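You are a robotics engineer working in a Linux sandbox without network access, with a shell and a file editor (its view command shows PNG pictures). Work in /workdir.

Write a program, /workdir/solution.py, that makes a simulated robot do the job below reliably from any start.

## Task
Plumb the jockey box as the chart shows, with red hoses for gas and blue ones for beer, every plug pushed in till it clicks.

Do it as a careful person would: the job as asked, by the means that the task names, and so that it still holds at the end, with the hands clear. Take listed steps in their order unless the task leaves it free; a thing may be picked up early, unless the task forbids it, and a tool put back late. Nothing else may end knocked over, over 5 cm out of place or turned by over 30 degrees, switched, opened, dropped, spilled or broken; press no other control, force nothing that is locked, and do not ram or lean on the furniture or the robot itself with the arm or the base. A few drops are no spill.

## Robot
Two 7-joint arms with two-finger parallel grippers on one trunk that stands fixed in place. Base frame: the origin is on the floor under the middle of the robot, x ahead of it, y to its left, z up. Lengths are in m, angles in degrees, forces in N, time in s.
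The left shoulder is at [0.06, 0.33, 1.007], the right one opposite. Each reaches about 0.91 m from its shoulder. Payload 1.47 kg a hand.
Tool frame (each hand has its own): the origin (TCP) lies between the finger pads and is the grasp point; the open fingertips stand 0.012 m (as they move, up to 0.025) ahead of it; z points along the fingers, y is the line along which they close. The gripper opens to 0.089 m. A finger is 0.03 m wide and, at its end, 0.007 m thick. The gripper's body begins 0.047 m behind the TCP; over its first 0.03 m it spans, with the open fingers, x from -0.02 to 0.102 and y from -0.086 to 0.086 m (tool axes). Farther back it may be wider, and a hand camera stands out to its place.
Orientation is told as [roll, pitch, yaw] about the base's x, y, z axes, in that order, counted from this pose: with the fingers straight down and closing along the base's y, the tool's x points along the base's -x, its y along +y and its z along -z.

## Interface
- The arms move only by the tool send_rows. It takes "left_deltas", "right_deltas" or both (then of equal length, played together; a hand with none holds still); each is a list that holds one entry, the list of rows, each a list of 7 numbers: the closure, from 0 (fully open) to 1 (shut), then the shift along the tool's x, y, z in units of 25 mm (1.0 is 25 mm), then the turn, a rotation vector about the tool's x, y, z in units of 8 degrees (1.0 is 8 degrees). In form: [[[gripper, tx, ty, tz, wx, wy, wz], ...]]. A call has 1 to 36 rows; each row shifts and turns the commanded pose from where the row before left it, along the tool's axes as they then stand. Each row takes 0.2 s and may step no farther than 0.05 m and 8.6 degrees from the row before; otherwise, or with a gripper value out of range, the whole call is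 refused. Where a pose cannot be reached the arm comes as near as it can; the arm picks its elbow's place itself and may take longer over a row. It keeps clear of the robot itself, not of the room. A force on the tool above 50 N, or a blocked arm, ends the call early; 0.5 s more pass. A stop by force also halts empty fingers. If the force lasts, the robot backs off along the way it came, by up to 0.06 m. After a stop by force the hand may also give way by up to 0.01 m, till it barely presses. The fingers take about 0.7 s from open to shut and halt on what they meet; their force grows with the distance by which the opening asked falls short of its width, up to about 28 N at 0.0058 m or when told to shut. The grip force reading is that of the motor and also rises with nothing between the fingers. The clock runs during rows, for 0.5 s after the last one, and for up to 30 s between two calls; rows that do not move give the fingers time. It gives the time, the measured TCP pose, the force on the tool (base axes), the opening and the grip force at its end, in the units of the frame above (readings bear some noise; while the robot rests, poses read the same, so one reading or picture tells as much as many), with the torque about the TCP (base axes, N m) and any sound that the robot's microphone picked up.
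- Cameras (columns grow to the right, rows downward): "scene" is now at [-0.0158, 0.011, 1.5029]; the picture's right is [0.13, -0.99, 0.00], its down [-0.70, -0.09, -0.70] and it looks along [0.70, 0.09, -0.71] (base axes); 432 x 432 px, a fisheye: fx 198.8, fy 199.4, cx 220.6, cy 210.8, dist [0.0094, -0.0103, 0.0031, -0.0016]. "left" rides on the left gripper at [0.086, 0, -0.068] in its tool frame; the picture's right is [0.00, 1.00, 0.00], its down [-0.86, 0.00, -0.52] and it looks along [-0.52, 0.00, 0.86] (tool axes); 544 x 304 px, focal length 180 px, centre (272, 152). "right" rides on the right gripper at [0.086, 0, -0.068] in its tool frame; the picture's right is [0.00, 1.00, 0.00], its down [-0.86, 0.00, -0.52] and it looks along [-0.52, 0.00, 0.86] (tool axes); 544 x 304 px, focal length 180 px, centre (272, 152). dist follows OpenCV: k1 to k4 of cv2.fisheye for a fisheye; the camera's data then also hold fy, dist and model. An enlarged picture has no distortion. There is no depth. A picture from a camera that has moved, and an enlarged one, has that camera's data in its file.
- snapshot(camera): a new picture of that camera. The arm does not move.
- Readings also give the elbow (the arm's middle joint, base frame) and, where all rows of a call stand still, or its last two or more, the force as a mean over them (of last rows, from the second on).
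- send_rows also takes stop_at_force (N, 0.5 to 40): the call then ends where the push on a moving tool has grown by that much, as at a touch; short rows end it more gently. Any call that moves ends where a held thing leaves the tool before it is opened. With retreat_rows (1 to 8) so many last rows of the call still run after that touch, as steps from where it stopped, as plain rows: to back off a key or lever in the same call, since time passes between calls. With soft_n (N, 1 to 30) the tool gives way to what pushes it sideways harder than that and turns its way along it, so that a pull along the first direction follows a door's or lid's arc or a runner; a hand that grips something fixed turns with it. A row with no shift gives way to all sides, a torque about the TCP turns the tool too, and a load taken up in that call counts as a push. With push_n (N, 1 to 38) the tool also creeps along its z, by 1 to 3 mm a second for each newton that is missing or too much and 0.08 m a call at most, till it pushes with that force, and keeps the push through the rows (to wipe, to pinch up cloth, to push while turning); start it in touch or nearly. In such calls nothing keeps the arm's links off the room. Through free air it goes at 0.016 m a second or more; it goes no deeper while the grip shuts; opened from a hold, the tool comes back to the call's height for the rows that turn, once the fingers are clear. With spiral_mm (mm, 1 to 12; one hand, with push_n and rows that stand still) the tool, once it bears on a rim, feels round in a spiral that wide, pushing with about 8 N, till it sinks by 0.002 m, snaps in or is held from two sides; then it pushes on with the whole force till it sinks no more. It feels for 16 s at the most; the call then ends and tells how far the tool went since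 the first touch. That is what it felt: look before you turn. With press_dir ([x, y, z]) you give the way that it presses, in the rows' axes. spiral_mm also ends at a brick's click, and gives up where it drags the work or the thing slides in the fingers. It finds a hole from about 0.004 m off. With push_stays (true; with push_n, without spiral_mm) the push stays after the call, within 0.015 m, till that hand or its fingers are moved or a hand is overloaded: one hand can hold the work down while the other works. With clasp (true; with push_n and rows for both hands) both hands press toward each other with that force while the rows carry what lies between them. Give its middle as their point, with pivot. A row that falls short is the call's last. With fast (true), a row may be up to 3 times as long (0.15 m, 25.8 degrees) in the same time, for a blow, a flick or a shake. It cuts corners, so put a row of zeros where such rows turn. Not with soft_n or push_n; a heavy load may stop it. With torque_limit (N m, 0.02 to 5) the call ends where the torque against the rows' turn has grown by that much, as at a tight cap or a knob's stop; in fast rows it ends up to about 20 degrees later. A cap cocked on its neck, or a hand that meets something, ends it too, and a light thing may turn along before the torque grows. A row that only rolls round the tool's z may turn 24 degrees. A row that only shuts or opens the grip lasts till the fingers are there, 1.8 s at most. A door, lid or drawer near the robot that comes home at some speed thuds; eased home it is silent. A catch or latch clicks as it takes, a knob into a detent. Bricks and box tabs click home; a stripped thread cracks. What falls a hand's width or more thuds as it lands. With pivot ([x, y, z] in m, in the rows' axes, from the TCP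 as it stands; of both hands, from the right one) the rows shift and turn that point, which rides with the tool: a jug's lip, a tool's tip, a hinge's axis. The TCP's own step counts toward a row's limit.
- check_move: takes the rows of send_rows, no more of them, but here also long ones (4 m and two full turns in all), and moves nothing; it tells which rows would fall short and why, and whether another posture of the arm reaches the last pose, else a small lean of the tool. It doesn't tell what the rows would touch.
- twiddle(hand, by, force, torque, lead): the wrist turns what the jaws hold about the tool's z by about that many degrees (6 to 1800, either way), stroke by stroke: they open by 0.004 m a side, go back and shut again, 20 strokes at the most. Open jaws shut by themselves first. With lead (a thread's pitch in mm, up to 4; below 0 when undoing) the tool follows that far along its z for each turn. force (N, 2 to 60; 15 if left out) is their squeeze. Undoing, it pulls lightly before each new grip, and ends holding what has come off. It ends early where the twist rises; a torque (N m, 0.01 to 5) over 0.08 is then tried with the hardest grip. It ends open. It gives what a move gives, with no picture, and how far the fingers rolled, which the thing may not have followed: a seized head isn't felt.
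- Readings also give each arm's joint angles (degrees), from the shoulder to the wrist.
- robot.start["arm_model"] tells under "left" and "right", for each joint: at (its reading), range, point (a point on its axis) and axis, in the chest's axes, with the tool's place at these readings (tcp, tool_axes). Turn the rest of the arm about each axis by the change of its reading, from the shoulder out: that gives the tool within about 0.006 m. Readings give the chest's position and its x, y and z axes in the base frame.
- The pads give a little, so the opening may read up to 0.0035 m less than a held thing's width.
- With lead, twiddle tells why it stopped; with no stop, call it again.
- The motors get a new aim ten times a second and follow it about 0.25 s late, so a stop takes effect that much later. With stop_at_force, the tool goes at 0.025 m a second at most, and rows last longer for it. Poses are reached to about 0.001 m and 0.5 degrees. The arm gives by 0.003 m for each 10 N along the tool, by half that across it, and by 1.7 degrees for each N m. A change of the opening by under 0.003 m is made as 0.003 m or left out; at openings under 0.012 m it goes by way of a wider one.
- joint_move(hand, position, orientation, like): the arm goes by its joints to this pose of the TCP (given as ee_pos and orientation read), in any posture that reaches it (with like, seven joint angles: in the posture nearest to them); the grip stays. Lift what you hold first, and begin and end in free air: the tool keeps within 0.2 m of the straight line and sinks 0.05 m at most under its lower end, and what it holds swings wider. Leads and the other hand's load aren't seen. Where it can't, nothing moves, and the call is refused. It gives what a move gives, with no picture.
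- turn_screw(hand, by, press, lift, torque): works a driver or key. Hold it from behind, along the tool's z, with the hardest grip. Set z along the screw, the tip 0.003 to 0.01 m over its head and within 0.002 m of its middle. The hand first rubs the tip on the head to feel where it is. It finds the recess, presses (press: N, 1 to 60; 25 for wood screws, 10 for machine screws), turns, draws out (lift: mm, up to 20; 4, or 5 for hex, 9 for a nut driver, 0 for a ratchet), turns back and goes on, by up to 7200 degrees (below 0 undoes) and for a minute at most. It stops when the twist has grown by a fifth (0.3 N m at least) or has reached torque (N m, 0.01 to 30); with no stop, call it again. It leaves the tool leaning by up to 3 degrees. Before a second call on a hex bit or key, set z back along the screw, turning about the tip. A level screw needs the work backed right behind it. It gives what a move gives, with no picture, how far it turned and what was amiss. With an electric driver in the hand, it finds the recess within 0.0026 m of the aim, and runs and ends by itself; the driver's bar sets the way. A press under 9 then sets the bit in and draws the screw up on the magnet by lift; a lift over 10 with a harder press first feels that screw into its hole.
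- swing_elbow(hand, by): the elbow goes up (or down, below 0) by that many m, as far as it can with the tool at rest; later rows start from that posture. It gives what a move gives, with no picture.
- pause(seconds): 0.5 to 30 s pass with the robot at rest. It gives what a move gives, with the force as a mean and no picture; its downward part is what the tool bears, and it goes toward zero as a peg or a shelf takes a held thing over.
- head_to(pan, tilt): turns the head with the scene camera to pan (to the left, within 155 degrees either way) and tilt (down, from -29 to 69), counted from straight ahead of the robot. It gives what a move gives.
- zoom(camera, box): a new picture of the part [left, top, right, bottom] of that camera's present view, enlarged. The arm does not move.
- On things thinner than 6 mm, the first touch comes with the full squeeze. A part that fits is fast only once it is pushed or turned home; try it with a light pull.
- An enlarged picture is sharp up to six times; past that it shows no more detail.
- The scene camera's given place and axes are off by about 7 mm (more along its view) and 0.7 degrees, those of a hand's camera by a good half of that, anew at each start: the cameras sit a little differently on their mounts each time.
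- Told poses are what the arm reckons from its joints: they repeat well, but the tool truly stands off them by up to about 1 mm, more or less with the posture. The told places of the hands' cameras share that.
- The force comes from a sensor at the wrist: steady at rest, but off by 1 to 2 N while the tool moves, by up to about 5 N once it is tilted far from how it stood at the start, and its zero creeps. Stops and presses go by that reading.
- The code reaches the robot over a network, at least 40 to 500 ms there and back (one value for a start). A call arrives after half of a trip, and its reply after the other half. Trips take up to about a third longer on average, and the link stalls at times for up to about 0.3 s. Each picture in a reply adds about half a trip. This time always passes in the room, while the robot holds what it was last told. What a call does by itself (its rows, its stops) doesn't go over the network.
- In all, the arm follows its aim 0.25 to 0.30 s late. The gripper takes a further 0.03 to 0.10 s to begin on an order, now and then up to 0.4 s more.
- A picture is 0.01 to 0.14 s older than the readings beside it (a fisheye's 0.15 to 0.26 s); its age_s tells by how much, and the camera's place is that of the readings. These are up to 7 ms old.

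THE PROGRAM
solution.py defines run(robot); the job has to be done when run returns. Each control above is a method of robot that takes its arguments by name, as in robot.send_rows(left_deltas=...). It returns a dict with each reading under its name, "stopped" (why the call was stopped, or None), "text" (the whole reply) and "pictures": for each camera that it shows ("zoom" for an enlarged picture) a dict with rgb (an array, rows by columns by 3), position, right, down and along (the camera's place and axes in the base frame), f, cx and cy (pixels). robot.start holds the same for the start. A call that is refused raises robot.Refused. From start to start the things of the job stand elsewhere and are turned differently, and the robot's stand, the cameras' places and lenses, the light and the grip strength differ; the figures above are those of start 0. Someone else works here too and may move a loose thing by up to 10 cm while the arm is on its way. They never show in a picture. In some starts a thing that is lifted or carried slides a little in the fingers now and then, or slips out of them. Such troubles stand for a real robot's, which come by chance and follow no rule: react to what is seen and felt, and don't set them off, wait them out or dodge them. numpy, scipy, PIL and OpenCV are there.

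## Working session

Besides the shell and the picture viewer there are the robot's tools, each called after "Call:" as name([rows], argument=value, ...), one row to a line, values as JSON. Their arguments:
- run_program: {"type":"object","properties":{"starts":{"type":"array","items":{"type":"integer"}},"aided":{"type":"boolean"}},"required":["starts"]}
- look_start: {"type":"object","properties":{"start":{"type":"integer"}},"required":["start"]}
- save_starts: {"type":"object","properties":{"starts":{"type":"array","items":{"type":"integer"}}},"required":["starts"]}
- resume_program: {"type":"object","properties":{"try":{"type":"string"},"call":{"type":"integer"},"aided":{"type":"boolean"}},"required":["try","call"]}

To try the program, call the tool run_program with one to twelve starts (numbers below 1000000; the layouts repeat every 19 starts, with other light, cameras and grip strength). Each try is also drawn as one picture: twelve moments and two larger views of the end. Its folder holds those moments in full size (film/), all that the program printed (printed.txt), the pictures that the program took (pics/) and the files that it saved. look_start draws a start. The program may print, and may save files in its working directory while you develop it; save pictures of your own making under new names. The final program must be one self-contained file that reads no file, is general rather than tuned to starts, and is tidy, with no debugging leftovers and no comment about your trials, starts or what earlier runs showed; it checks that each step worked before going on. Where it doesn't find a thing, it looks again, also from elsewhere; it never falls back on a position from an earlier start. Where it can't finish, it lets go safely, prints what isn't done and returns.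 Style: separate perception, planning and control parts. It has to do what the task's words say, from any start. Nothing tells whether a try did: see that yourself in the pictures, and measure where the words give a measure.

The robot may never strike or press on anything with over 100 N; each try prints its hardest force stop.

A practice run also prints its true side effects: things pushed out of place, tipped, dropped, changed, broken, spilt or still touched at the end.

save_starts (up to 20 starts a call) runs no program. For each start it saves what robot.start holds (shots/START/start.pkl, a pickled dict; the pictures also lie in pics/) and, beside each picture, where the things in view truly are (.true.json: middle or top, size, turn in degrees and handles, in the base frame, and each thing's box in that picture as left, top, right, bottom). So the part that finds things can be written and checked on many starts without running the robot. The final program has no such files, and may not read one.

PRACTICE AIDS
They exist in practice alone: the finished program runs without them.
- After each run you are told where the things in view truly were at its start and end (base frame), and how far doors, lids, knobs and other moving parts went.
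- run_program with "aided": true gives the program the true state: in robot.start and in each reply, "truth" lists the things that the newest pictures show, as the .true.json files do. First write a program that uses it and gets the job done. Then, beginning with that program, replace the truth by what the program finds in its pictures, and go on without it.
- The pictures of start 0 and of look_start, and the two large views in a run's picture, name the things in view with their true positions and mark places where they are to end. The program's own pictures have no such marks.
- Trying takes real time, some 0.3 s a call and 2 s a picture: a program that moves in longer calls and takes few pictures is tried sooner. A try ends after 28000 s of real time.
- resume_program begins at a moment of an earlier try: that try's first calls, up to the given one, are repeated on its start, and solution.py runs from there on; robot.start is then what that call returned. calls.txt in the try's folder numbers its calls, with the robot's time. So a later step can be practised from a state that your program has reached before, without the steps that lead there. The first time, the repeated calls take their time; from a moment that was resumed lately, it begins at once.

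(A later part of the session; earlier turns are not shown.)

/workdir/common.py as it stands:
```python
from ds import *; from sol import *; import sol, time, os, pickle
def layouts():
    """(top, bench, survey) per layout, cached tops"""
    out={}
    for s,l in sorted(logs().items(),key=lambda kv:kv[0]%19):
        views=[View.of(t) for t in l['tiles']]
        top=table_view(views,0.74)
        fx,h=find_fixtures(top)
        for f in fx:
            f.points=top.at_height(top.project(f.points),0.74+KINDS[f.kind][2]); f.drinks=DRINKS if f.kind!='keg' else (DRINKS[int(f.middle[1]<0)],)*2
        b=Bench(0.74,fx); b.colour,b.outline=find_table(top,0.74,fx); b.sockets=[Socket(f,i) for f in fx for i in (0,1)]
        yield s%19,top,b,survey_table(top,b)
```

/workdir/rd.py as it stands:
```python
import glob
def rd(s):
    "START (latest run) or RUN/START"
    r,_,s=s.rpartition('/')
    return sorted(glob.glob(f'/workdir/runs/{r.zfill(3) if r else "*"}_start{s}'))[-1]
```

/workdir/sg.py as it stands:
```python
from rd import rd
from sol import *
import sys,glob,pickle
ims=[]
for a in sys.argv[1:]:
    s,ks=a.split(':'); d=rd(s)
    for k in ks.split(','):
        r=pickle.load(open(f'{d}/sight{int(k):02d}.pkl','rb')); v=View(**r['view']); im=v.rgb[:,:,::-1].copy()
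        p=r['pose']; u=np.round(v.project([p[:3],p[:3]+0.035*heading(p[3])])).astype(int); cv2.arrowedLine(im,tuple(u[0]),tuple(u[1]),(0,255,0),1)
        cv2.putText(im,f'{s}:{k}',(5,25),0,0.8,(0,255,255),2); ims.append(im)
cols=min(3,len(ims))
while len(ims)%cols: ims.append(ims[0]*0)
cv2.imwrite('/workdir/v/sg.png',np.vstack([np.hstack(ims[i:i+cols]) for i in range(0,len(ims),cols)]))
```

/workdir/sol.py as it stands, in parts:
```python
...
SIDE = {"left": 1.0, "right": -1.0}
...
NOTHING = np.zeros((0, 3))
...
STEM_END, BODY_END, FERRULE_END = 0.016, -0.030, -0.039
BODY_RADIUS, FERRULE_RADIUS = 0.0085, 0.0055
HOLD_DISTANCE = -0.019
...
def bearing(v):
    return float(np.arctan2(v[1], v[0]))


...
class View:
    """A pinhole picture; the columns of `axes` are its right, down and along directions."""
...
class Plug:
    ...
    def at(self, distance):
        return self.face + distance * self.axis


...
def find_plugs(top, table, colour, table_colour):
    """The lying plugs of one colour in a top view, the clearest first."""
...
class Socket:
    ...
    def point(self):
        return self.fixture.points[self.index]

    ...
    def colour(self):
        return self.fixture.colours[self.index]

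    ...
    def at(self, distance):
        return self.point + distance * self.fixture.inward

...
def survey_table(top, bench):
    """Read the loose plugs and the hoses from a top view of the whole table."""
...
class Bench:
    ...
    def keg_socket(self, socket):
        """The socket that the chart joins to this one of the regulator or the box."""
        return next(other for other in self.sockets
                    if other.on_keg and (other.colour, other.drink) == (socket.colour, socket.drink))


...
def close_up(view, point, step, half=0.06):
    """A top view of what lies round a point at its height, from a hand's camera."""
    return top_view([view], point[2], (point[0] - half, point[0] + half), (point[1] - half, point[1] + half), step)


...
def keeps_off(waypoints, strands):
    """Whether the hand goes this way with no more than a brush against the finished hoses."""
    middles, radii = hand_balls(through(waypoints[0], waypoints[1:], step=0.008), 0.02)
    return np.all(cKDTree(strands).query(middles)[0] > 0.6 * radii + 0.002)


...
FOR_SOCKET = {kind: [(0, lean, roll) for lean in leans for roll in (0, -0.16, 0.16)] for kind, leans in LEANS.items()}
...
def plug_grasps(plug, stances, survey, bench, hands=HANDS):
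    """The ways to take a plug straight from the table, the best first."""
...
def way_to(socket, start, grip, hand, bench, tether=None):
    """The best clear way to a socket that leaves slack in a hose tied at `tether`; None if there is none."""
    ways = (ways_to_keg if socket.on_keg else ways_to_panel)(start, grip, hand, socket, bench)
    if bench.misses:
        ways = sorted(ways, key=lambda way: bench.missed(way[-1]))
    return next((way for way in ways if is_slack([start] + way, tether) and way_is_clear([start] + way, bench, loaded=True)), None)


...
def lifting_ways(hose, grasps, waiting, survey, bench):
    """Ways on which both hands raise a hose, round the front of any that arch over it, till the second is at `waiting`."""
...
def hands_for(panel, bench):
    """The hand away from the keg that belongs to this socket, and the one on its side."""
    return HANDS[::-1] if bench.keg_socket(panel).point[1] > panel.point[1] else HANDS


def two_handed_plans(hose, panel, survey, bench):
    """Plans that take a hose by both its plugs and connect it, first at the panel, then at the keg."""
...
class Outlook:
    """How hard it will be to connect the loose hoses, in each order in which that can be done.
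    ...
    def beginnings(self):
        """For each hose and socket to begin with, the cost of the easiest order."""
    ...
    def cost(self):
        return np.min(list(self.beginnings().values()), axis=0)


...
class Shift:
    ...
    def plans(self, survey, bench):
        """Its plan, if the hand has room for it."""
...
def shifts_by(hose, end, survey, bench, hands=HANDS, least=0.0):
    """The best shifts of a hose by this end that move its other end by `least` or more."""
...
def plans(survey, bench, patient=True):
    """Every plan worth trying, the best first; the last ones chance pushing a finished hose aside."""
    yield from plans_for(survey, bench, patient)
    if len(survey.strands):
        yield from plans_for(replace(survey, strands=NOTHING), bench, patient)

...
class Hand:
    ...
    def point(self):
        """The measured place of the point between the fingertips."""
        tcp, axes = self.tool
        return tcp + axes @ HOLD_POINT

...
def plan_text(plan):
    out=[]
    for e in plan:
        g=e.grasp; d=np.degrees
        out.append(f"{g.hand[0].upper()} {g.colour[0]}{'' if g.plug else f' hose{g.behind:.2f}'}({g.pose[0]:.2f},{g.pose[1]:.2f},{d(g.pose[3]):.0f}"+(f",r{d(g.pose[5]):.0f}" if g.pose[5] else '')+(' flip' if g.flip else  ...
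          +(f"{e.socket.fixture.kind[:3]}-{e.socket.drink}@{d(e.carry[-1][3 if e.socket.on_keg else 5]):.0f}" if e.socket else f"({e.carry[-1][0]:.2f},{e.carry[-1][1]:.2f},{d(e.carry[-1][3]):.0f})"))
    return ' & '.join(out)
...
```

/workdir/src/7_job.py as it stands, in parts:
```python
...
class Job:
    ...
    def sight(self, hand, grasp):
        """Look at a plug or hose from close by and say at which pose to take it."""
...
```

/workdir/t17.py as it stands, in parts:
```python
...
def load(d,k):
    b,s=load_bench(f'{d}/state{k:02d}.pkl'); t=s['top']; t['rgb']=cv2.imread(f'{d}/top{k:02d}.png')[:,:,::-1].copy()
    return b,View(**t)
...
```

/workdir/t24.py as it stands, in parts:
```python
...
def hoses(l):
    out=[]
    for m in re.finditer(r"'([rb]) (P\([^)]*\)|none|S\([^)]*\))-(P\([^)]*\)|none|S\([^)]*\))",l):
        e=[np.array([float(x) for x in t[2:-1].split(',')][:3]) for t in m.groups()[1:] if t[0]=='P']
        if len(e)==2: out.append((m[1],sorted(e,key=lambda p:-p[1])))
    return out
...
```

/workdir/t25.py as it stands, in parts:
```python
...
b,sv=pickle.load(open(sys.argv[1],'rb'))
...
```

View /workdir/v/sv.png

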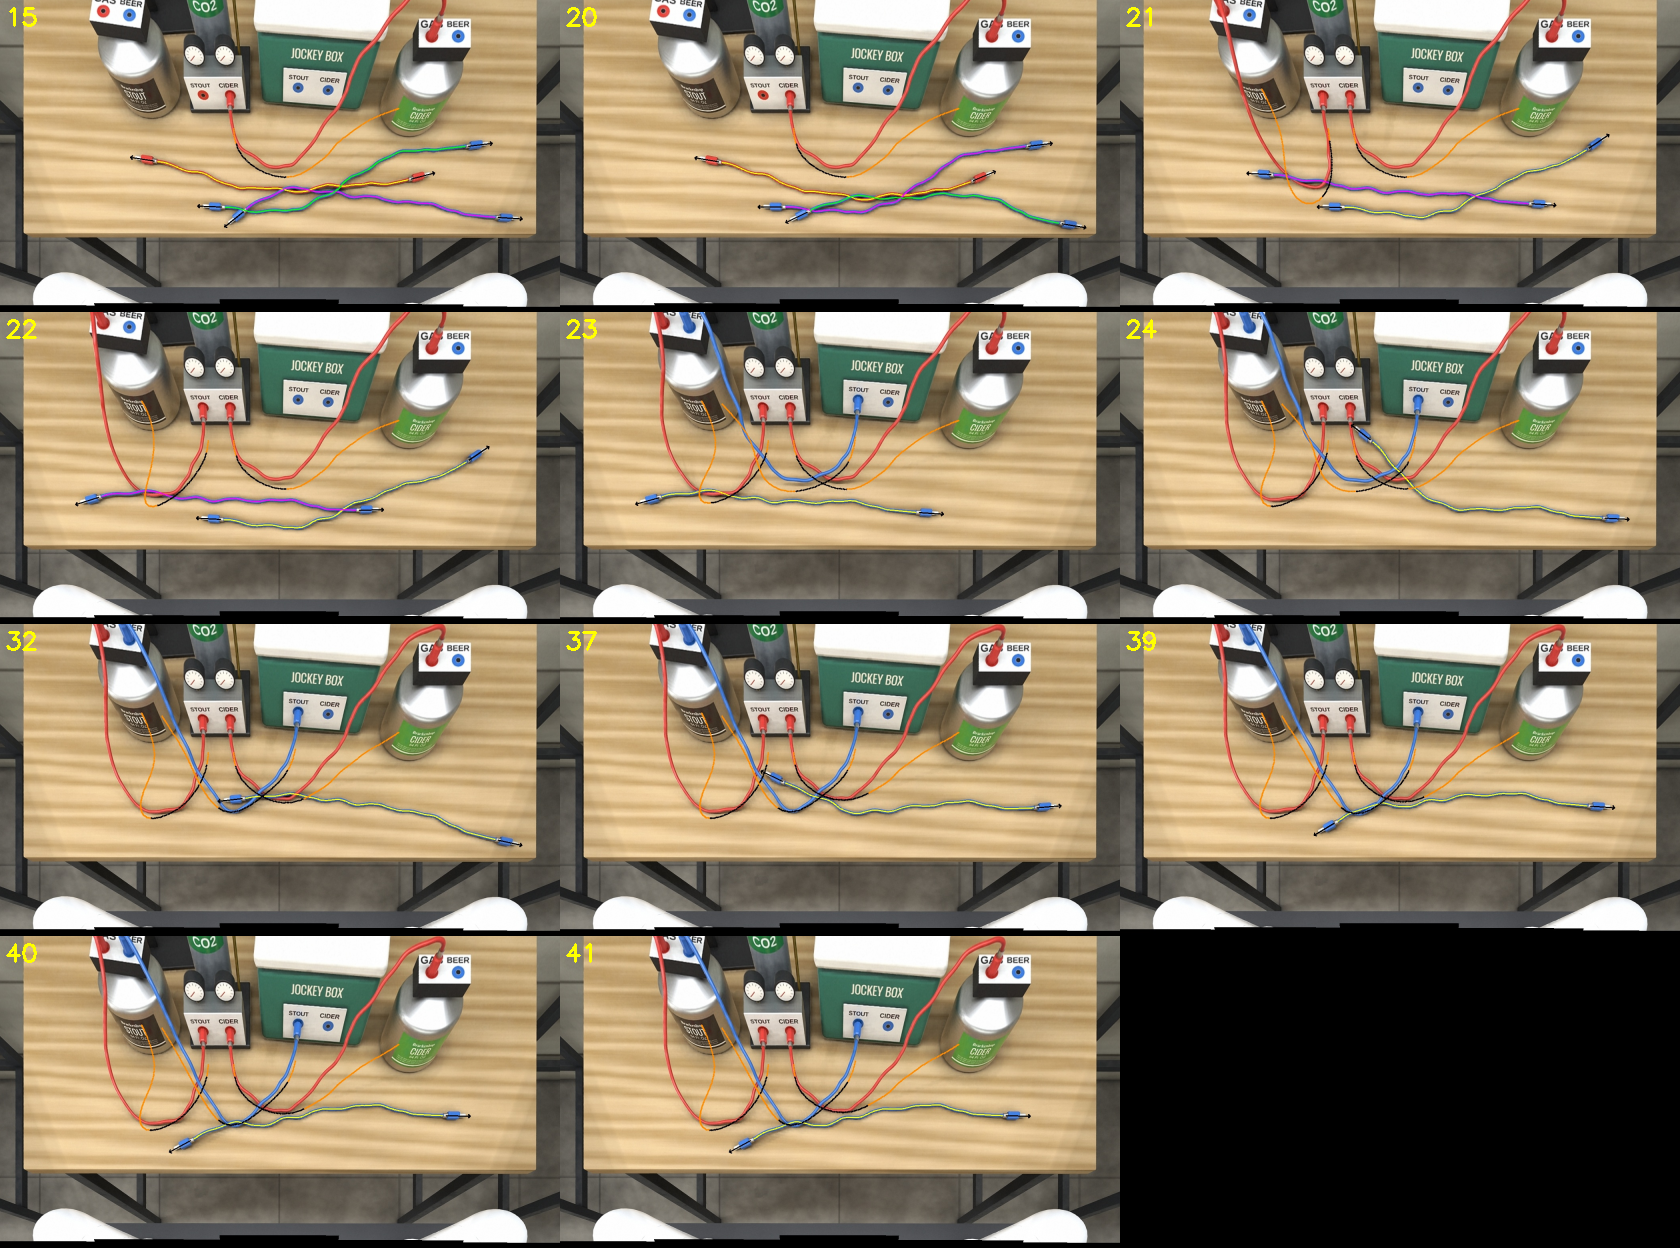

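```bash
cd /workdir && cat t17.py; cat t16.py; sed -n '/^def expected_course/,$p' src/4_model.py
```

```text
from sol import *
import glob,json
def load(d,k):
    b,s=load_bench(f'{d}/state{k:02d}.pkl'); t=s['top']; t['rgb']=cv2.imread(f'{d}/top{k:02d}.png')[:,:,::-1].copy()
    return b,View(**t)
if __name__=='__main__':
    b,top=load('runs/025_start109',1)
    keg=[f for f in b.fixtures if f.kind=='keg'][0]
    v=close_up(top,keg.middle,0.0004,0.09); a=v.rgb[:,:,::-1].copy()
    for i in range(-8,9):
        cv2.line(a,(0,225+25*i),(12,225+25*i),(0,255,255),1); cv2.line(a,(225+25*i,0),(225+25*i,12),(0,255,255),1)
    ps=sorted(glob.glob('runs/025_start109/pics/*.png')+glob.glob('runs/025_start109/pics/*.jpg')); print(len(ps),[p[-16:] for p in ps[10:18]])
    ims=[cv2.resize(cv2.imread(p),(805,450)) for p in ps[13:14]]
    cv2.imwrite('v/a.png',np.hstack([cv2.resize(a,(450,450))]+ims))
from common import *
import sys,re
# play the planner through with its own hose model plus noise
SEED=int(os.environ.get('SEED',0)); RNG=np.random.default_rng(SEED)
def follow(h,e):
    g=e.grasp; end=g.plug or min(h.ends,key=lambda x:abs(arc_lengths(h.path_from(x))[np.linalg.norm(h.path_from(x)-g.pose[:3],axis=1).argmin()]+0.02+h.hidden(x)-g.behind))
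    line=h.line(end); goal=e.carry[-1]; ax=heading(goal[3]+g.flip); high=len(e.carry)>2
    tip=np.r_[goal[:2],0.7485]+(0.035+g.behind)*ax+[RNG.normal(0,0.002+0.2*g.behind),0,0]
    length=arc_lengths(line)[-1]; reach=min(0.33+np.linalg.norm(tip-line[0])+high,length); root=points_along(line,reach); span=np.linalg.norm(tip-root)
    runs=np.linspace(0,0.752 if high else length,76)
    pts=np.where((runs<span)[:,None],tip+runs[:,None]*unit(root-tip),points_along(line,reach+runs-span))
    pts[:,0]+=np.linspace(0,1,76)*RNG.normal(0,0.002+0.05*np.linalg.norm(pts[-1]-line[-1])); pts=resampled(pts,0.002)
    def plug(p,q):
        ax=unit((p-q)*[1,1,0]); return Plug(h.colour,np.r_[p[:2],0.7485]-STEM_END*ax,ax,0.99)
    return Hose(h.colour,(plug(pts[0],pts[25]),plug(pts[-1],pts[-26])),pts[28:-28]*[1,1,0]+[0,0,0.744]),high
def redo(sv,hs,strands):
    return Survey([e for h in hs for e in h.ends if e],hs,strands,np.vstack([strands]+[h.spots*[1,1,0]+[dx,0,0.744] for h in hs for dx in (-0.004,0,0.004)]))
def play(k,top,b,sv):
    out=[]; n=0; T=0; ims=[]
    for it in range(16):
        if not sv.hoses: break
        t0=time.time(); P=next(plans(sv,b,n<8),None); T=max(T,time.time()-t0)
        pickle.dump((b,sv),open(f'/tmp/st{k}_{it}.pkl','wb'))
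        im=top.rgb[:,:,::-1]//3+150
        for h in sv.hoses: cv2.polylines(im,[np.round(top.project(h.path)).astype(np.int32)],False,(0,0,255) if h.colour=='red' else (255,0,0),5); [cv2.circle(im,tuple(np.round(top.project(e.at(-0.015))).astype(int)),12,(0,0,0),-1) for e in h.ends if e]
        for p in sv.strands: cv2.circle(im,tuple(np.round(top.project([p[0],p[1],b.table])).astype(int)),3,(0,120,0),-1)
        ims.append(cv2.resize(im[150:900,150:1550],(336,180),interpolation=cv2.INTER_AREA))
        if P is None: out.append('NONE'); break
        out.append(f'<{Outlook(sv,b).cost()[0]:.1f}>') if 'v' in sys.argv else 0
        g=P[0].grasp; h=min((x for x in sv.hoses if x.colour==g.colour),key=lambda x:np.linalg.norm((x.spots-g.pose[:3])[:,:2],axis=1).min())
        rest=[x for x in sv.hoses if x is not h]; over=[x for x in rest if h in x.under]
        for x in rest: x.under.discard(h)
        if len(P)==2 and not P[1].socket: out.append('RELAY '+plan_text(P)); break
        if len(P)==2:
            for e in P: e.socket.filled=True
            out.append(f"[{P[0].socket.fixture.kind[:3]}-{P[0].socket.drink[0]} x{h.path[:,0].mean():.2f}"+(f" u{len(h.under)}" if h.under else '')+"]"); n=0
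            sv=redo(sv,rest,np.vstack([sv.strands,expected_course(P[0].socket,b)]))
        elif P[0].socket: out.append('ONE '+plan_text(P)); break
        else:
            out.append(re.sub(r' o\d\d|,-?\d+(?=[ ,)])','',plan_text(P)).replace('0.','.').replace(' -> ','>')); n+=1
            new,high=follow(h,P[0])
            for x in rest:
                if crossings(new.path,x.path):
                    if x in h.under and not high: new.under.add(x)
                    else: x.under.add(new)
            sv=redo(sv,rest+[new],sv.strands)
    print(k,f'{T:.0f}s',' '.join(out),flush=True); pickle.dump(ims,open(f'/tmp/play{k}.pkl','wb'))
if not os.path.exists('/tmp/lay.pkl') or 'new' in sys.argv: pickle.dump(list(layouts()),open('/tmp/lay.pkl','wb'))
ks=[a for a in sys.argv[1:] if a.isdigit()]
LAY=[l for l in pickle.load(open('/tmp/lay.pkl','rb')) if not ks or str(l[0]) in ks]
import multiprocessing as mp
with mp.Pool(2) as p: p.starmap(play,LAY,1)
def expected_course(panel, bench):
    """About how the hose from this socket to its keg will arch; the nearer the keg, the further it bows out."""
    keg, back = bench.keg_socket(panel).at(FERRULE_END), panel.fixture.back
    left = np.cross(UP, back)
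    span = (keg - panel.point) @ left
    shares, bows, heights = ARCH.T[..., None]
    nodes = (panel.point + shares * span * left - bows * (0.27 - 0.25 * abs(span)) * back) * [1, 1, 0] + (bench.table + heights) * UP
    return resampled(np.vstack([nodes, keg]), 0.004)


def finger_rooms(point, yaw, clutter):
    """How far to the left and to the right of a grasp the nearest thing lies that a finger could land on."""
    along, across = ((clutter - point) @ heading(yaw + angle) for angle in (0, np.pi / 2))
    return np.array([np.min(side * across, where=(np.abs(along) < 0.018) & (side * across > -0.002), initial=0.05) for side in (1, -1)])
```

```bash
cd /workdir && python mk.py lib && cat > t32.py <<'EOF'
from t17 import *
import sys,time
for a in sys.argv[1:]:
    d,k=a.split(':'); d=sorted(glob.glob(f'runs/*_start{d}'))[-1] if '_' not in d else 'runs/'+d
    b,top=load(d,int(k)); sv=survey_table(top,b)
    O=Outlook(sv,b); B=O.beginnings()
    print('==',a,[(h.colour[0],[None if e is None else 'S' if isinstance(e,Socket) else np.round(e.face[:2],2).tolist() for e in h.ends],len(h.under)) for h in sv.hoses])
    for h in O.hoses: print('  take',O.taking[h].round(2),'hind',O.hindered[h,None].ravel().round(2))
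    for (h,p),c in sorted(B.items(),key=lambda x:x[1][0]):
        P=next(two_handed_plans(h,p,sv,b),None)
        print('  ',O.hoses.index(h),p,c.round(2),P and (plan_text(P),[round(e.grasp.cost,2) for e in P]))
    t=time.time()
    for P in itertools.islice(plans(sv,b),3): print('   >',plan_text(P))
EOF
python t32.py 030_start134:15 030_start134:16 030_start134:17 030_start134:18 030_start136:11 030_start136:16 030_start136:23; sed -n '/^def hand_shape/,/^def expected_course/p' src/4_model.py
```

```text
== 030_start134:15 [('r', [[0.33, 0.4], [0.39, -0.3]], 0), ('b', [[0.34, -0.38], [0.28, 0.29]], 0)]
  take [0.] hind [0.09 0.   0.03]
  take [0.04] hind [0.07 0.   0.  ]
   0 the red stout socket of the regulator [0.52] ('R r(0.39,-0.28,-93) o32 -> reg-stout@17 & L r(0.34,0.38,108) o32 -> keg-stout@120', [np.float64(0.0), np.float64(0.09)])
   1 the blue cider socket of the box [0.8] ('L b(0.29,0.27,134) o32 -> box-cider@-0 & R b(0.34,-0.36,-99) o32 -> keg-cider@-120', [np.float64(0.08), np.float64(0.0)])
   > R b(0.34,-0.36,-99) o32 -> (0.32,-0.39,-107)
   > R r(0.39,-0.28,-93) o32 -> reg-stout@17 & L r(0.34,0.38,108) o32 -> keg-stout@120
   > R r(0.39,-0.28,-93) o32 -> reg-stout@17 & L r(0.34,0.38,108) o32 -> keg-stout@120
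== 030_start134:16 [('r', [[0.39, -0.3], [0.33, 0.4]], 0), ('b', [[0.31, -0.41], [0.29, 0.27]], 0)]
  take [0.] hind [0.03 0.   0.03]
  take [0.01] hind [0.1 0.  0. ]
   0 the red stout socket of the regulator [0.3] ('R r(0.39,-0.28,-93) o32 -> reg-stout@17 & L r(0.34,0.38,108) o32 -> keg-stout@120', [np.float64(0.0), np.float64(0.03)])
   1 the blue cider socket of the box [0.69] ('L b(0.31,0.26,129) o32 -> box-cider@-0 & R b(0.32,-0.39,-105) o32 -> keg-cider@-120', [np.float64(0.1), np.float64(0.01)])
   > R r(0.39,-0.28,-93) o32 -> reg-stout@17 & L r(0.34,0.38,108) o32 -> keg-stout@120
   > R r(0.39,-0.28,-93) o32 -> reg-stout@17 & L r(0.34,0.38,108) o32 -> keg-stout@120
   > R r(0.39,-0.28,-93) o32 -> reg-stout@17 & L r(0.34,0.38,108) o32 -> keg-stout@120
== 030_start134:17 [('b', [[0.34, -0.36], [0.38, 0.35]], 0)]
  take [0.] hind [0.6  0.   0.03]
   0 the blue cider socket of the box [0.95] None
   > R b(0.35,-0.34,-105) o32 -> (0.31,-0.41,-101)
   > R b(0.35,-0.34,-105) o32 -> (0.33,-0.45,-98)
   > R b(0.35,-0.34,-285 flip) o32 -> (0.31,-0.41,-281)
== 030_start134:18 [('b', [[0.31, -0.42], [0.39, 0.29]], 0)]
  take [0.] hind [0.6 0.  0. ]
   0 the blue cider socket of the box [0.9] None
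   > L b hose0.30(0.37,-0.03,84) o26 -> (0.33,0.28,92)
   > L b hose0.32(0.36,-0.04,73) o26 -> (0.33,0.28,92)
   > L b hose0.33(0.36,-0.06,71) o26 -> (0.33,0.28,92)
== 030_start136:11 [('r', [[0.48, -0.54], [0.41, 0.17]], 1), ('b', [[0.33, -0.58], [0.33, 0.11]], 2), ('b', [[0.36, 0.17], [0.52, -0.5]], 1)]
  take [0.] hind [0. 0. 0.]
  take [0.08] hind [0.02 0.   0.  ]
  take [0.02] hind [0. 0. 0.]
   0 the red stout socket of the regulator [0.84] ('R r(0.47,-0.52,-78) o32 -> reg-stout@-0 & L r(0.41,0.15,93) o32 -> keg-stout@120', [np.float64(0.01), np.float64(0.0)])
   2 the blue cider socket of the box [2.02] ('L b(0.36,0.15,88) o32 -> box-cider@-0 & R b(0.52,-0.48,-83) o32 -> keg-cider@-120', [np.float64(0.0), np.float64(0.0)])
   2 the blue stout socket of the box [2.05] ('R b(0.52,-0.48,-83) o32 -> box-stout@-0 & L b(0.36,0.15,88) o32 -> keg-stout@120', [np.float64(0.0), np.float64(0.0)])
   1 the blue stout socket of the box [2.54] None
   1 the blue cider socket of the box [2.62] None
   > L r(0.41,0.15,93) o32 -> (0.43,0.19,92)
   > L r(0.41,0.15,93) o32 -> (0.44,0.19,90)
   > L r(0.41,0.15,93) o32 -> (0.40,0.25,95)
== 030_start136:16 [('r', [[0.44, -0.36], [0.48, 0.34]], 1), ('b', [[0.36, 0.18], [0.52, -0.5]], 2), ('b', [[0.38, -0.59], [0.34, 0.11]], 1)]
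  take [0.] hind [0. 0. 0.]
  take [0.01] hind [0. 0. 0.]
  take [0.03] hind [0.02 0.   0.  ]
   0 the red stout socket of the regulator [1.36] None
   2 the blue stout socket of the box [1.38] None
   1 the blue stout socket of the box [2.16] ('R b(0.52,-0.48,-83) o32 -> box-stout@-0 & L b(0.36,0.16,89) o32 -> keg-stout@120', [np.float64(0.0), np.float64(0.0)])
   2 the blue cider socket of the box [2.84] None
   1 the blue cider socket of the box [3.51] ('L b(0.36,0.16,89) o32 -> box-cider@-0 & R b(0.52,-0.48,-83) o32 -> keg-cider@-120', [np.float64(0.0), np.float64(0.0)])
   > R b(0.38,-0.57,-90 HI) o32 -> (0.32,-0.57,-91)
   > R b(0.38,-0.57,-270 flip HI) o32 -> (0.32,-0.57,-271)
   > R b(0.38,-0.57,-90,r-9 HI) o27 -> (0.32,-0.57,-91)
== 030_start136:23 [('b', [[0.38, -0.23], [0.41, 0.48]], 0)]
  take [0.] hind [0.15 0.   0.  ]
   0 the blue cider socket of the box [0.23] None
   > R b(0.38,-0.21,-93 HI) o32 -> (0.37,-0.53,-92)
   > R b(0.38,-0.21,-93 HI) o32 -> (0.37,-0.51,-92)
   > R b(0.38,-0.21,-93 HI) o32 -> (0.35,-0.53,-93)
def hand_shape(opening):
    """The hand as balls (x, y, z, radius) in the tool's frame."""
    return np.array([(x, side * y, z, radius) for side in (1, -1) for x, y, z, radius in [
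        (0, opening / 2, 0.012, 0.014), (0, opening / 2 + 0.005, -0.012, 0.015), (0, 0.038 + 0.36 * opening, -0.044, 0.016),
        (0, 0.024, -0.078, 0.027), (0, 0.024, -0.11, 0.027), (0, 0.024, -0.14, 0.027),
        (-0.04, 0.01, -0.088, 0.017), (-0.04, 0.01, -0.125, 0.017),
        (0, 0.012, -0.18, 0.04), (0, 0, -0.23, 0.042), (0, 0, -0.28, 0.05),
        (0.088, 0, -0.072, 0.02), (0.05, 0, -0.11, 0.016)]])


def distance_to_fixtures(points, bench):
    """How far these points are from the kegs, the regulator, the box and the plugs in them."""
    def outside(*excess):
        return np.linalg.norm(np.maximum(excess, 0), axis=0) + np.minimum(np.max(excess, axis=0), 0)

    height, distances = points[..., 2] - bench.table, []
    for fixture in bench.fixtures:
        offset = points - fixture.middle
        if fixture.kind == "keg":
            away = np.linalg.norm(offset[..., :2], axis=-1)
            distances += [outside(away - KEG_RADIUS, height - 0.115), outside(away - 0.06, offset[..., 2])]
        for front, rear, width, top in BLOCKS.get(fixture.kind, ()):
            distances.append(outside(np.abs(offset @ fixture.back - (front + rear) / 2) - (rear - front) / 2,
                                     np.abs(offset @ np.cross(fixture.back, UP)) - width / 2, height - top))
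    for socket in bench.sockets:
        if socket.filled:
            distances += [np.linalg.norm(points - socket.at(-run), axis=-1) - 0.009 for run in (0.01, 0.025, 0.04)]
    return np.min(distances, axis=0)


def hand_balls(poses, opening):
    """The middles of the hand's balls at each of these poses, and their radii."""
    (tcps, axes), shape = tool_of(np.atleast_2d(poses)), hand_shape(opening)
    return tcps[:, None] + np.einsum("nij,bj->nbi", axes, shape[:, :3]), shape[:, 3]


def clearance(poses, bench, opening=0.02):
    """The least distance of the hand from the fixtures at each of these poses."""
    middles, radii = hand_balls(poses, opening)
    return (distance_to_fixtures(middles, bench) - radii).min(1)


def way_is_clear(waypoints, bench, margin=0.004, loaded=False, opening=0.02):
    poses = np.vstack([waypoints[0], through(waypoints[0], waypoints[1:], step=0.012)])
    tips = poses[3:, :3] + 0.033 * axes_at(poses[3:, 3], poses[3:, 4] + LEANS["keg"][0])[..., 0]
    if loaded and distance_to_fixtures(tips, bench).min(initial=1) < 0.004:
        return False
    return clearance(poses, bench, opening).min() > margin


def keeps_off(waypoints, strands):
    """Whether the hand goes this way with no more than a brush against the finished hoses."""
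    middles, radii = hand_balls(through(waypoints[0], waypoints[1:], step=0.008), 0.02)
    return np.all(cKDTree(strands).query(middles)[0] > 0.6 * radii + 0.002)


def room_along(points, yaws, runs, things):
    """How near, seen from above, these things come to spots so far ahead of each of the points."""
    tree = cKDTree(things[:, :2])
    return np.min([tree.query((points + run * heading(yaws))[..., :2])[0] for run in runs], axis=0)


def overhang(points, yaws, strands, bench):
    """How much the finished hoses, which arch over the table, are in the way of a hand at these points.

    From BLOCKED on, one could get between the fingers; less is for those that the hand would push aside.
    """
    high = strands[strands[:, 2] > bench.table + 0.05]
    return (20 * np.maximum(0.045 - room_along(points, yaws, (0.01, -0.02), strands), 0)
            + 3 * np.maximum(0.05 - room_along(points, yaws, (-0.06, -0.09, -0.12), high), 0))


def hindrance(points, yaws, strands, bench):
    """How much the finished hoses hang over plugs at these points or cut them off from the robot."""
    way_out = room_along(points, np.full(np.shape(yaws), np.pi), np.arange(0.03, 0.25, 0.04), strands)
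    return np.minimum(overhang(points, yaws, strands, bench) + BLOCKED * ramp(way_out, 0.065, 0.035), 0.6)


def expected_course(panel, bench):
```

```bash
cd /workdir && cat t25.py | head -40; cat > t33.py <<'EOF'
from t17 import *
import sys,time
for a in sys.argv[1:]:
    d,k=a.split(':'); d=sorted(glob.glob(f'runs/*_start{d}'))[-1] if '_' not in d else 'runs/'+d
    b,top=load(d,int(k)); sv=survey_table(top,b)
    print('==',a,Outlook(sv,b).cost())
    for h in sv.hoses:
        for e in h.ends:
            S=sorted(shifts_by(h,e,sv,b),key=lambda s:s.after+s.effort); n=0
            for s in S:
                P=next(s.plans(sv,b),None)
                if P: print(f'  after {s.after:.2f} effort {s.effort:.2f}',[round(float(v),2) for v in s.moves.values()],plan_text(P)); n+=1
                if n==3: break
EOF
python t33.py 030_start134:17 030_start134:18 030_start136:23 030_start136:24
```

```text
from common import *
import sys
b,sv=pickle.load(open(sys.argv[1],'rb'))
hose=sv.hoses[0]; panel=[s for s in b.sockets if not s.on_keg and not s.filled][0]
sockets=(panel,b.keg_socket(panel)); hands=HANDS[::-1] if sockets[1].point[1]>panel.point[1] else HANDS
plugs=sorted(hose.ends,key=lambda p:SIDE[hands[1]]*p.face[1])
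ch=[plug_grasps(p,FOR_SOCKET[s.fixture.kind],sv,b,[h]) for p,s,h in zip(plugs,sockets,hands)]
print([len(c) for c in ch],[s.point.round(2) for s in sockets],sv.strands[:,0].min())
for seen in (sv,replace(sv,strands=NOTHING)):
  for gr in itertools.islice(itertools.product(*ch),2):
    L=list(lifting_ways(hose,gr,sockets,seen,b)); print('lifts',len(L))
    for lifts in L[:2]:
        print([bool(way_to(s,l[-1],g.grip,g.hand,b,t)) for g,l,s,t in zip(gr,lifts,sockets,(lifts[1][-1][:3],panel.at(FERRULE_END)))],[l[-1].round(2) for l in lifts])
like=pose_at(panel.point,bearing(panel.fixture.back))
print([[round(extension(g.grip.pose_before(panel,like+[0,0,0,0,0,r],-STEM_END),hands[0]),3) for r in (-0.6,0,0.6)] for g in ch[0][:6]])
== 030_start134:17 [0.95200402]
  after 0.93 effort 0.14 [0.04, 0.03] R b(0.35,-0.34,-105) o32 -> (0.31,-0.37,-101)
  after 0.93 effort 0.14 [0.07, 0.06] R b(0.35,-0.34,-105) o32 -> (0.31,-0.41,-101)
  after 0.93 effort 0.16 [0.11, 0.1] R b(0.35,-0.34,-105) o32 -> (0.33,-0.45,-98)
== 030_start134:18 [0.90013786]
  after 0.90 effort 0.14 [0.04, 0.04] R b(0.32,-0.40,-102) o32 -> (0.32,-0.45,-95)
  after 0.90 effort 0.14 [0.05, 0.04] R b(0.32,-0.40,-102) o32 -> (0.34,-0.45,-93)
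  after 0.94 effort 0.11 [0.07, 0.03] R b(0.32,-0.40,-102 HI) o32 -> (0.37,-0.45,-92)
  after 0.00 effort 0.93 [0.15, 0.13] L b hose0.30(0.37,-0.03,84) o26 -> (0.33,0.28,92)
  after 0.00 effort 0.94 [0.15, 0.13] L b hose0.32(0.36,-0.04,73) o26 -> (0.33,0.28,92)
  after 0.00 effort 0.97 [0.15, 0.13] L b hose0.33(0.36,-0.06,71) o26 -> (0.33,0.28,92)
== 030_start136:23 [0.22530017]
  after 0.00 effort 0.12 [0.32, 0.31] R b(0.38,-0.21,-93 HI) o32 -> (0.37,-0.53,-92)
  after 0.00 effort 0.12 [0.3, 0.29] R b(0.38,-0.21,-93 HI) o32 -> (0.37,-0.51,-92)
  after 0.02 effort 0.12 [0.32, 0.31] R b(0.38,-0.21,-93 HI) o32 -> (0.35,-0.53,-93)
  after 0.01 effort 0.18 [0.06, 0.03] L b(0.41,0.46,286 flip) o32 -> (0.37,0.51,276)
  after 0.01 effort 0.19 [0.06, 0.05] L b(0.41,0.46,286 flip) o32 -> (0.41,0.53,270)
  after 0.01 effort 0.19 [0.09, 0.07] L b(0.41,0.46,286 flip) o32 -> (0.37,0.55,275)
== 030_start136:24 [1.11510363]
  after 0.65 effort 0.14 [0.05, 0.02] R b(0.36,-0.52,-93) o32 -> (0.33,-0.55,-100)
  after 0.69 effort 0.14 [0.05, 0.04] R b(0.36,-0.52,-93) o32 -> (0.39,-0.57,-89)
  after 0.65 effort 0.17 [0.05, 0.02] R b(0.36,-0.52,-273 flip) o32 -> (0.33,-0.55,-280)
  after 0.00 effort 0.49 [0.21, 0.0] L b hose0.04(0.54,0.05,42) o26 -> (0.38,0.06,92)
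  after 0.00 effort 0.50 [0.23, 0.01] L b hose0.04(0.54,0.05,42) o26 -> (0.38,0.12,91)
  after 0.00 effort 0.50 [0.25, 0.03] L b hose0.04(0.54,0.05,42) o26 -> (0.37,0.14,92)
```

```bash
cd /workdir && cat > t25.py <<'EOF'
from t17 import *
import sys
for a in sys.argv[1:]:
    d,k=a.split(':'); d=sorted(glob.glob(f'runs/*_start{d}'))[-1] if '_' not in d else 'runs/'+d
    b,top=load(d,int(k)); sv=survey_table(top,b)
    for (hose,panel),c in sorted(Outlook(sv,b).beginnings().items(),key=lambda x:x[1][0])[:1]:
        keg,hands=b.keg_socket(panel),hands_for(panel,b)
        if not all(isinstance(e,Plug) for e in hose.ends): print(a,'end missing'); continue
        plugs=sorted(hose.ends,key=lambda p:SIDE[hands[1]]*p.face[1])
        ch=[plug_grasps(p,FOR_SOCKET[k],sv,b,[h]) for p,k,h in zip(plugs,(panel.fixture.kind,'keg'),hands)]
        waiting=(keg.point[0]-0.19,panel.point[1]+SIDE[hands[1]]*min(abs(keg.point[1]-panel.point[1])+0.1,0.42))
        print(a,panel,c.round(2),[len(c) for c in ch],'front',sv.strands[:,0].min(initial=9).round(3))
        for seen in (sv,replace(sv,strands=NOTHING)):
          for gr in itertools.islice(itertools.product(*ch),1):
            L=list(lifting_ways(hose,gr,waiting,seen,b)); print('  lifts',len(L),[[bool(way_to(s,l[-1],g.grip,g.hand,b,t)) for g,l,s,t in zip(gr,lifts,(panel,keg),(lifts[1][-1][:3],panel.at(FERRULE_END)))] for lifts in L[:2]])
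            if seen is not sv:
                for lifts in L[:1]:
                    for g,l in zip(gr,lifts):
                        w=[g.pose]+l; print('   ',g.hand,[(np.round(p[:3],2).tolist(),bool(keeps_off([q,p],sv.strands))) for q,p in zip(w,w[1:])])
EOF
python t25.py 030_start136:23 030_start136:16; grep -n "sight.* none" runs/030_start136/log.txt
```

```text
030_start136:23 the blue cider socket of the box [0.23] [3, 3] front 0.408
  lifts 0 []
  lifts 3 [[True, True], [True, True]]
    left [([0.42, 0.45, 0.8], False), ([0.41, 0.41, 0.96], False), ([0.43, 0.05, 0.96], True)]
    right [([0.38, -0.19, 0.8], True), ([0.38, -0.15, 0.96], True), ([0.43, -0.45, 0.96], True)]
030_start136:16 the red stout socket of the regulator [1.36] [0, 3] front 0.443
1137:   sight44 none
```

```bash
cd /workdir && cat t24.py | head -30; python t24.py 'runs/030*' | cut -c1-170; python sg.py 136:44
```

```text
import re,glob,numpy as np,sys
def hoses(l):
    out=[]
    for m in re.finditer(r"'([rb]) (P\([^)]*\)|none|S\([^)]*\))-(P\([^)]*\)|none|S\([^)]*\))",l):
        e=[np.array([float(x) for x in t[2:-1].split(',')][:3]) for t in m.groups()[1:] if t[0]=='P']
        if len(e)==2: out.append((m[1],sorted(e,key=lambda p:-p[1])))
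    return out
rows=[]
for d in sorted(glob.glob(sys.argv[1])):
    L=[l for l in open(d+'/log.txt') if l.startswith(('SURVEY','PLAN','TROUBLE'))]
    for a,p,b in zip(L,L[1:],L[2:]):
        m=re.match(r'PLAN (\w) (\w)(?: hose([\d.]+))?\(([^)]*)\) o\d+ -> \(([^)]*)\)',p)
        if not m or not b.startswith('SURVEY'): continue
        g=[float(x) for x in re.findall(r'-?[\d.]+',m[4])[:3]]; t=[float(x) for x in m[5].split(',')]; beh=float(m[3] or 0); flip='flip' in p
        A=[h for c,h in hoses(a) if c==m[2]]; B=[h for c,h in hoses(b) if c==m[2]]
        if not A or len(A)!=len(B): continue
        left=np.sin(np.radians(g[2]+180*flip))>0; i=0 if left else 1
        h=min(A,key=lambda h:abs(np.linalg.norm(h[i][:2]-g[:2])-beh-0.019)+0.5*abs(h[i][0]-g[0]))
        o=[x for x in A if x is not h]
        n=max(B,key=lambda x:sum(np.linalg.norm(x[k][:2]-o[0][k][:2]) for k in (0,1))) if o else B[0]
        s=1 if left else -1
        f=lambda v:f'{100*v[0]:3.0f},{100*v[1]*s:3.0f}'
        rows.append((beh,f"b{beh*100:2.0f} hand {f(np.array(t[:2])-g[:2])} near {f(n[i]-h[i])} yaw {s*h[i][2]:4.0f}>{(s*(t[2]+180*flip))%360:3.0f}={s*n[i][2]:4.0f} far {f(n[1-i]-h[1-i])}"))
rows=[r for b,r in sorted(rows) if b>0 or abs(float(r.split('hand')[1].split(',')[0]))>3 or abs(float(r.split(',')[1].split()[0]))>7]
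for i in range(0,len(rows),2): print(' | '.join(rows[i:i+2]))
b 0 hand   0, 10 near  -1,  9 yaw   80> 79=  79 far   2,  7 | b 0 hand   0, 18 near   0, 18 yaw   90> 90=  90 far   0, 17
b 0 hand   1,  9 near   1,  8 yaw  130> 99= 117 far   2,  8 | b 0 hand   1, 14 near   1, 13 yaw   91> 89=  89 far   1, 13
b 0 hand   1, 30 near   1, 29 yaw   96> 92=  92 far  -1, 30 | b 0 hand   2,  8 near   2,  8 yaw  118>109= 109 far   0,  3
b 0 hand   2, 17 near   2, 16 yaw   93> 91=  91 far   0, 16 | b 0 hand   4,  1 near   5,  2 yaw   94> 85=  90 far   1,  1
b 0 hand   4, -0 near   4,  1 yaw   97> 87=  98 far   0, -0 | b 0 hand   4, -1 near   4, -1 yaw   95> 96=  82 far   0, -1
b 0 hand   4, -2 near   5, -1 yaw  103> 96=  81 far   0, -1 | b 0 hand   4, 21 near   4, 20 yaw   83> 83=  83 far  -1, 21
b 0 hand   5, -0 near   5, -0 yaw   98> 84=  90 far   0, -0 | b 0 hand   5, 18 near   5, 18 yaw   82> 86=  86 far  -6,  8
b 0 hand   6,  6 near   5,  5 yaw   89> 81=  81 far  -1,  6 | b 0 hand   8, 12 near   9, 12 yaw   90> 80=  78 far   0, 13
b 0 hand  -1, 10 near  -1, 10 yaw   78> 78=  78 far   0,  9 | b 0 hand  -1, 32 near  -2, 31 yaw   93> 92=  93 far  17, 38
b 0 hand  -3,  8 near  -4,  7 yaw   97>103=  99 far   6,  1 | b 0 hand  -3, 14 near  -4, 13 yaw   87> 89= 107 far   2, 13
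b 0 hand  -3, 19 near  -3, 19 yaw   68> 91=  92 far  -2, 17 | b 0 hand  -4,  3 near  -4,  2 yaw  106>102= 102 far   0,  3
b 0 hand  -4,  7 near  -3,  6 yaw  105>101= 102 far   1,  6 | b 0 hand  -4, 17 near  -5, 17 yaw   40> 86=  85 far   1, 14
b 0 hand  -5,  3 near  -4,  3 yaw  106>100=  99 far   0, -0 | b 0 hand  -5, -3 near  -5, -2 yaw  119> 97= 125 far   0, -1
b 0 hand  -5, 23 near  -6, 22 yaw   72> 86=  82 far   1, 21 | b 0 hand  -6, -0 near  -6, -1 yaw   90> 91=  97 far   0, -0
b 0 hand  -6, 30 near  -7, 29 yaw   92>102= 102 far  -6, 30 | b 0 hand  -7,  2 near  -9,  2 yaw   91>103= 117 far   0,  3
b 0 hand  -9, -0 near  -9, -1 yaw   90> 91=  99 far   0, -0 | b 0 hand  11, 14 near  12, 14 yaw  100> 85=  74 far  -3, 14
b 0 hand -10, 13 near -11, 13 yaw   62> 93=  94 far   0, 10 | b 0 hand -10, 30 near -11, 29 yaw   98> 94=  94 far  -2, 29
b 0 hand -12, 11 near -12, 11 yaw   87> 98=  98 far   0, 11 | b 0 hand -12, 27 near -12, 26 yaw  100>104= 105 far  -5, 28
b 0 hand -13,  2 near -13,  2 yaw   78> 91=  92 far   0,  0 | b 0 hand -13,  8 near -14,  7 yaw   93>102= 110 far   0,  9
b 0 hand -13, 24 near -14, 23 yaw   74> 89=  89 far   5, 22 | b 0 hand -13, 27 near -14, 26 yaw   86> 95=  95 far   1, 25
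b 0 hand -14,  2 near -13,  2 yaw   73>103= 121 far   0,  2 | b 0 hand -14, 18 near -14, 17 yaw   81>103= 105 far  -2, 17
b 0 hand -15, 38 near -15, 37 yaw   82> 90=  93 far   5, 35 | b 0 hand -18,  6 near -18,  6 yaw   73> 90=  90 far   0,  4
b 0 hand -19, 40 near -19, 39 yaw   96>104= 103 far  -6, 42 | b 0 hand -22, 14 near -23, 13 yaw   82> 97=  98 far   2, 13
b 6 hand   8,  2 near  13,  8 yaw  177>107= 118 far   0, -3 | b 8 hand -16,  8 near -18,  8 yaw   88>100= 109 far  -1,  9
b13 hand -12, 50 near -14, 50 yaw   76> 89=  87 far  13, 49 | b23 hand   0,  1 near  -4, 14 yaw  -29> 89=  18 far   0,  0
b23 hand   1,  1 near  -2,  4 yaw   18> 90=  36 far   1,  1 | b24 hand  -1,  4 near   2, -1 yaw   36> 92=  16 far  -2,  4
b26 hand  -7, 21 near  16, -5 yaw   96> 96= -29 far   5, 18
```

View /workdir/v/sg.png

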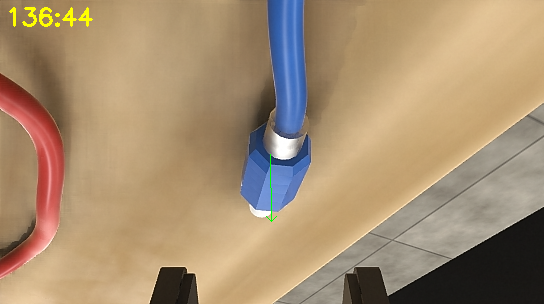

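```bash
cd /workdir && sed -n '/^def plug_pattern/,/^def plug_arc/p' src/1_perception.py; sed -n '/^def plug_near/,/^def hose_near/p' src/3_bench.py; grep -c "sight.* none" runs/02[5-9]*/log.txt runs/030*/log.txt | grep -v ":0"
```

```text
def plug_pattern():
    """Points on and by a lying plug, as (along, across, up) from the middle of its face."""
    def patch(along, across, up):
        return np.array(list(itertools.product(along, across, [up])))

    body_run = np.linspace(BODY_END + 0.004, -0.003, 6)
    return {
        "core": patch(np.r_[BODY_END + 0.002, body_run, -0.001], [-0.002, 0.002], BODY_RADIUS),
        "flank": patch(body_run, [-0.0068, 0.0068], 0.001),
        "beside": patch(body_run, [-0.0135, 0.0135], 0.0),
        "stem": patch(np.linspace(0.006, STEM_END - 0.002, 5), [-0.0015, 0.0015], 0.003),
        "ferrule": patch([BODY_END - 0.004, BODY_END - 0.006], [-0.002, 0, 0.002], FERRULE_RADIUS),
        "hose": patch(np.linspace(FERRULE_END - 0.016, FERRULE_END - 0.005, 4), [-0.0012, 0.0012], 0.001),
    }


def find_plugs(top, table, colour, table_colour):
    """The lying plugs of one colour in a top view, the clearest first."""
    level, white = colour_map(top.rgb, colour), white_map(top.rgb, table_colour)
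    height, pattern = table + BODY_RADIUS, plug_pattern()
    step = (top.position[2] - height) / top.f

    def score(poses):
        x, y, cos, sin = poses[:, :1], poses[:, 1:2], np.cos(poses[:, 2:]), np.sin(poses[:, 2:])

        def mean(image, part):
            along, across, up = (pattern[part] - [BODY_END / 2, 0, 0]).T
            points = np.broadcast_arrays(x + along * cos - across * sin, y + along * sin + across * cos, height + up)
            return sample(image, top.project(np.stack(points, -1))).mean(1)

        return (0.2 * mean(level, "core") + 0.25 * mean(level, "flank") - 0.1 * mean(level, "beside")
                + 0.25 * mean(white, "stem") + 0.15 * (1 - mean(level, "ferrule")) + 0.15 * mean(level, "hose"))

    size = int(0.013 / step) | 1
    thick = cv2.blur(level, (size, size)) > 0.8
    stride = max(1, round(0.002 / step))
    spots = top.at_height(np.argwhere(thick[::stride, ::stride])[:, ::-1] * stride, height)[:, :2]
    if not len(spots):
        return []
    angles = np.radians(np.arange(0, 360, 15))
    poses = np.column_stack([np.repeat(spots, len(angles), 0), np.tile(angles, len(spots))])
    scores, plugs = score(poses), []
    nudges = np.array(list(itertools.product((0, -1, 1), repeat=3))) * [0.001, 0.001, 0.06]
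    while scores.max() > 0.6 and len(plugs) < 20:
        pose = poses[scores.argmax()]
        scores[(np.linalg.norm(poses[:, :2] - pose[:2], axis=1) < 0.014) & (np.cos(poses[:, 2] - pose[2]) > -0.5)] = 0
        for scale in (1, 1, 1, 0.5, 0.5):
            near = pose + scale * nudges
            pose = near[score(near).argmax()]
        near = pose + np.array(list(itertools.product(np.linspace(-1, 1, 7), repeat=3))) * [0.003, 0.003, 0.15]
        pose = np.average(near, axis=0, weights=np.exp(60 * score(near)))
        axis = heading(pose[2])
        plugs.append(Plug(colour, np.r_[pose[:2], height] - BODY_END / 2 * axis, axis, float(score(pose[None])[0])))
    plugs.sort(key=lambda plug: -plug.score)
    return [plug for i, plug in enumerate(plugs)
            if all(np.linalg.norm(plug.at(BODY_END / 2) - other.at(BODY_END / 2)) > 0.014 for other in plugs[:i])]


def plug_arc(along, radius, span, flats=False):
def plug_near(view, point, yaw, colour, bench):
    """The plug that lies about here, in a picture from close by; None if there is none."""
    plugs = find_plugs(close_up(view, point, 0.0005), point[2] - BODY_RADIUS, colour, bench.colour)
    return next((plug for plug in plugs if plug.score > 0.72 and plug.axis @ heading(yaw) > 0.9
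                 and np.linalg.norm(plug.at(HOLD_DISTANCE) - point) < 0.015), None)


def hose_near(view, point, yaw, colour):
runs/030_start136/log.txt:1
```

```bash
cd /workdir && python - <<'EOF'
from t17 import *
import pickle
b,top=load('runs/030_start136',40)
s=pickle.load(open('runs/030_start136/sight44.pkl','rb')); v=View(**s['view']); p=s['pose']
cu=close_up(v,p[:3],0.0005)
for q in find_plugs(cu,p[2]-BODY_RADIUS,'blue',b.colour): print(q.at(HOLD_DISTANCE)-p[:3],np.degrees(bearing(q.axis)-p[3]),q.score)
cv2.imwrite('v/a.png',cv2.resize(cu.rgb[:,:,::-1],None,fx=2,fy=2))
EOF
```

```text
[-0.00256558  0.00200451  0.        ] -7.688135462390678 0.7008862325428944
```

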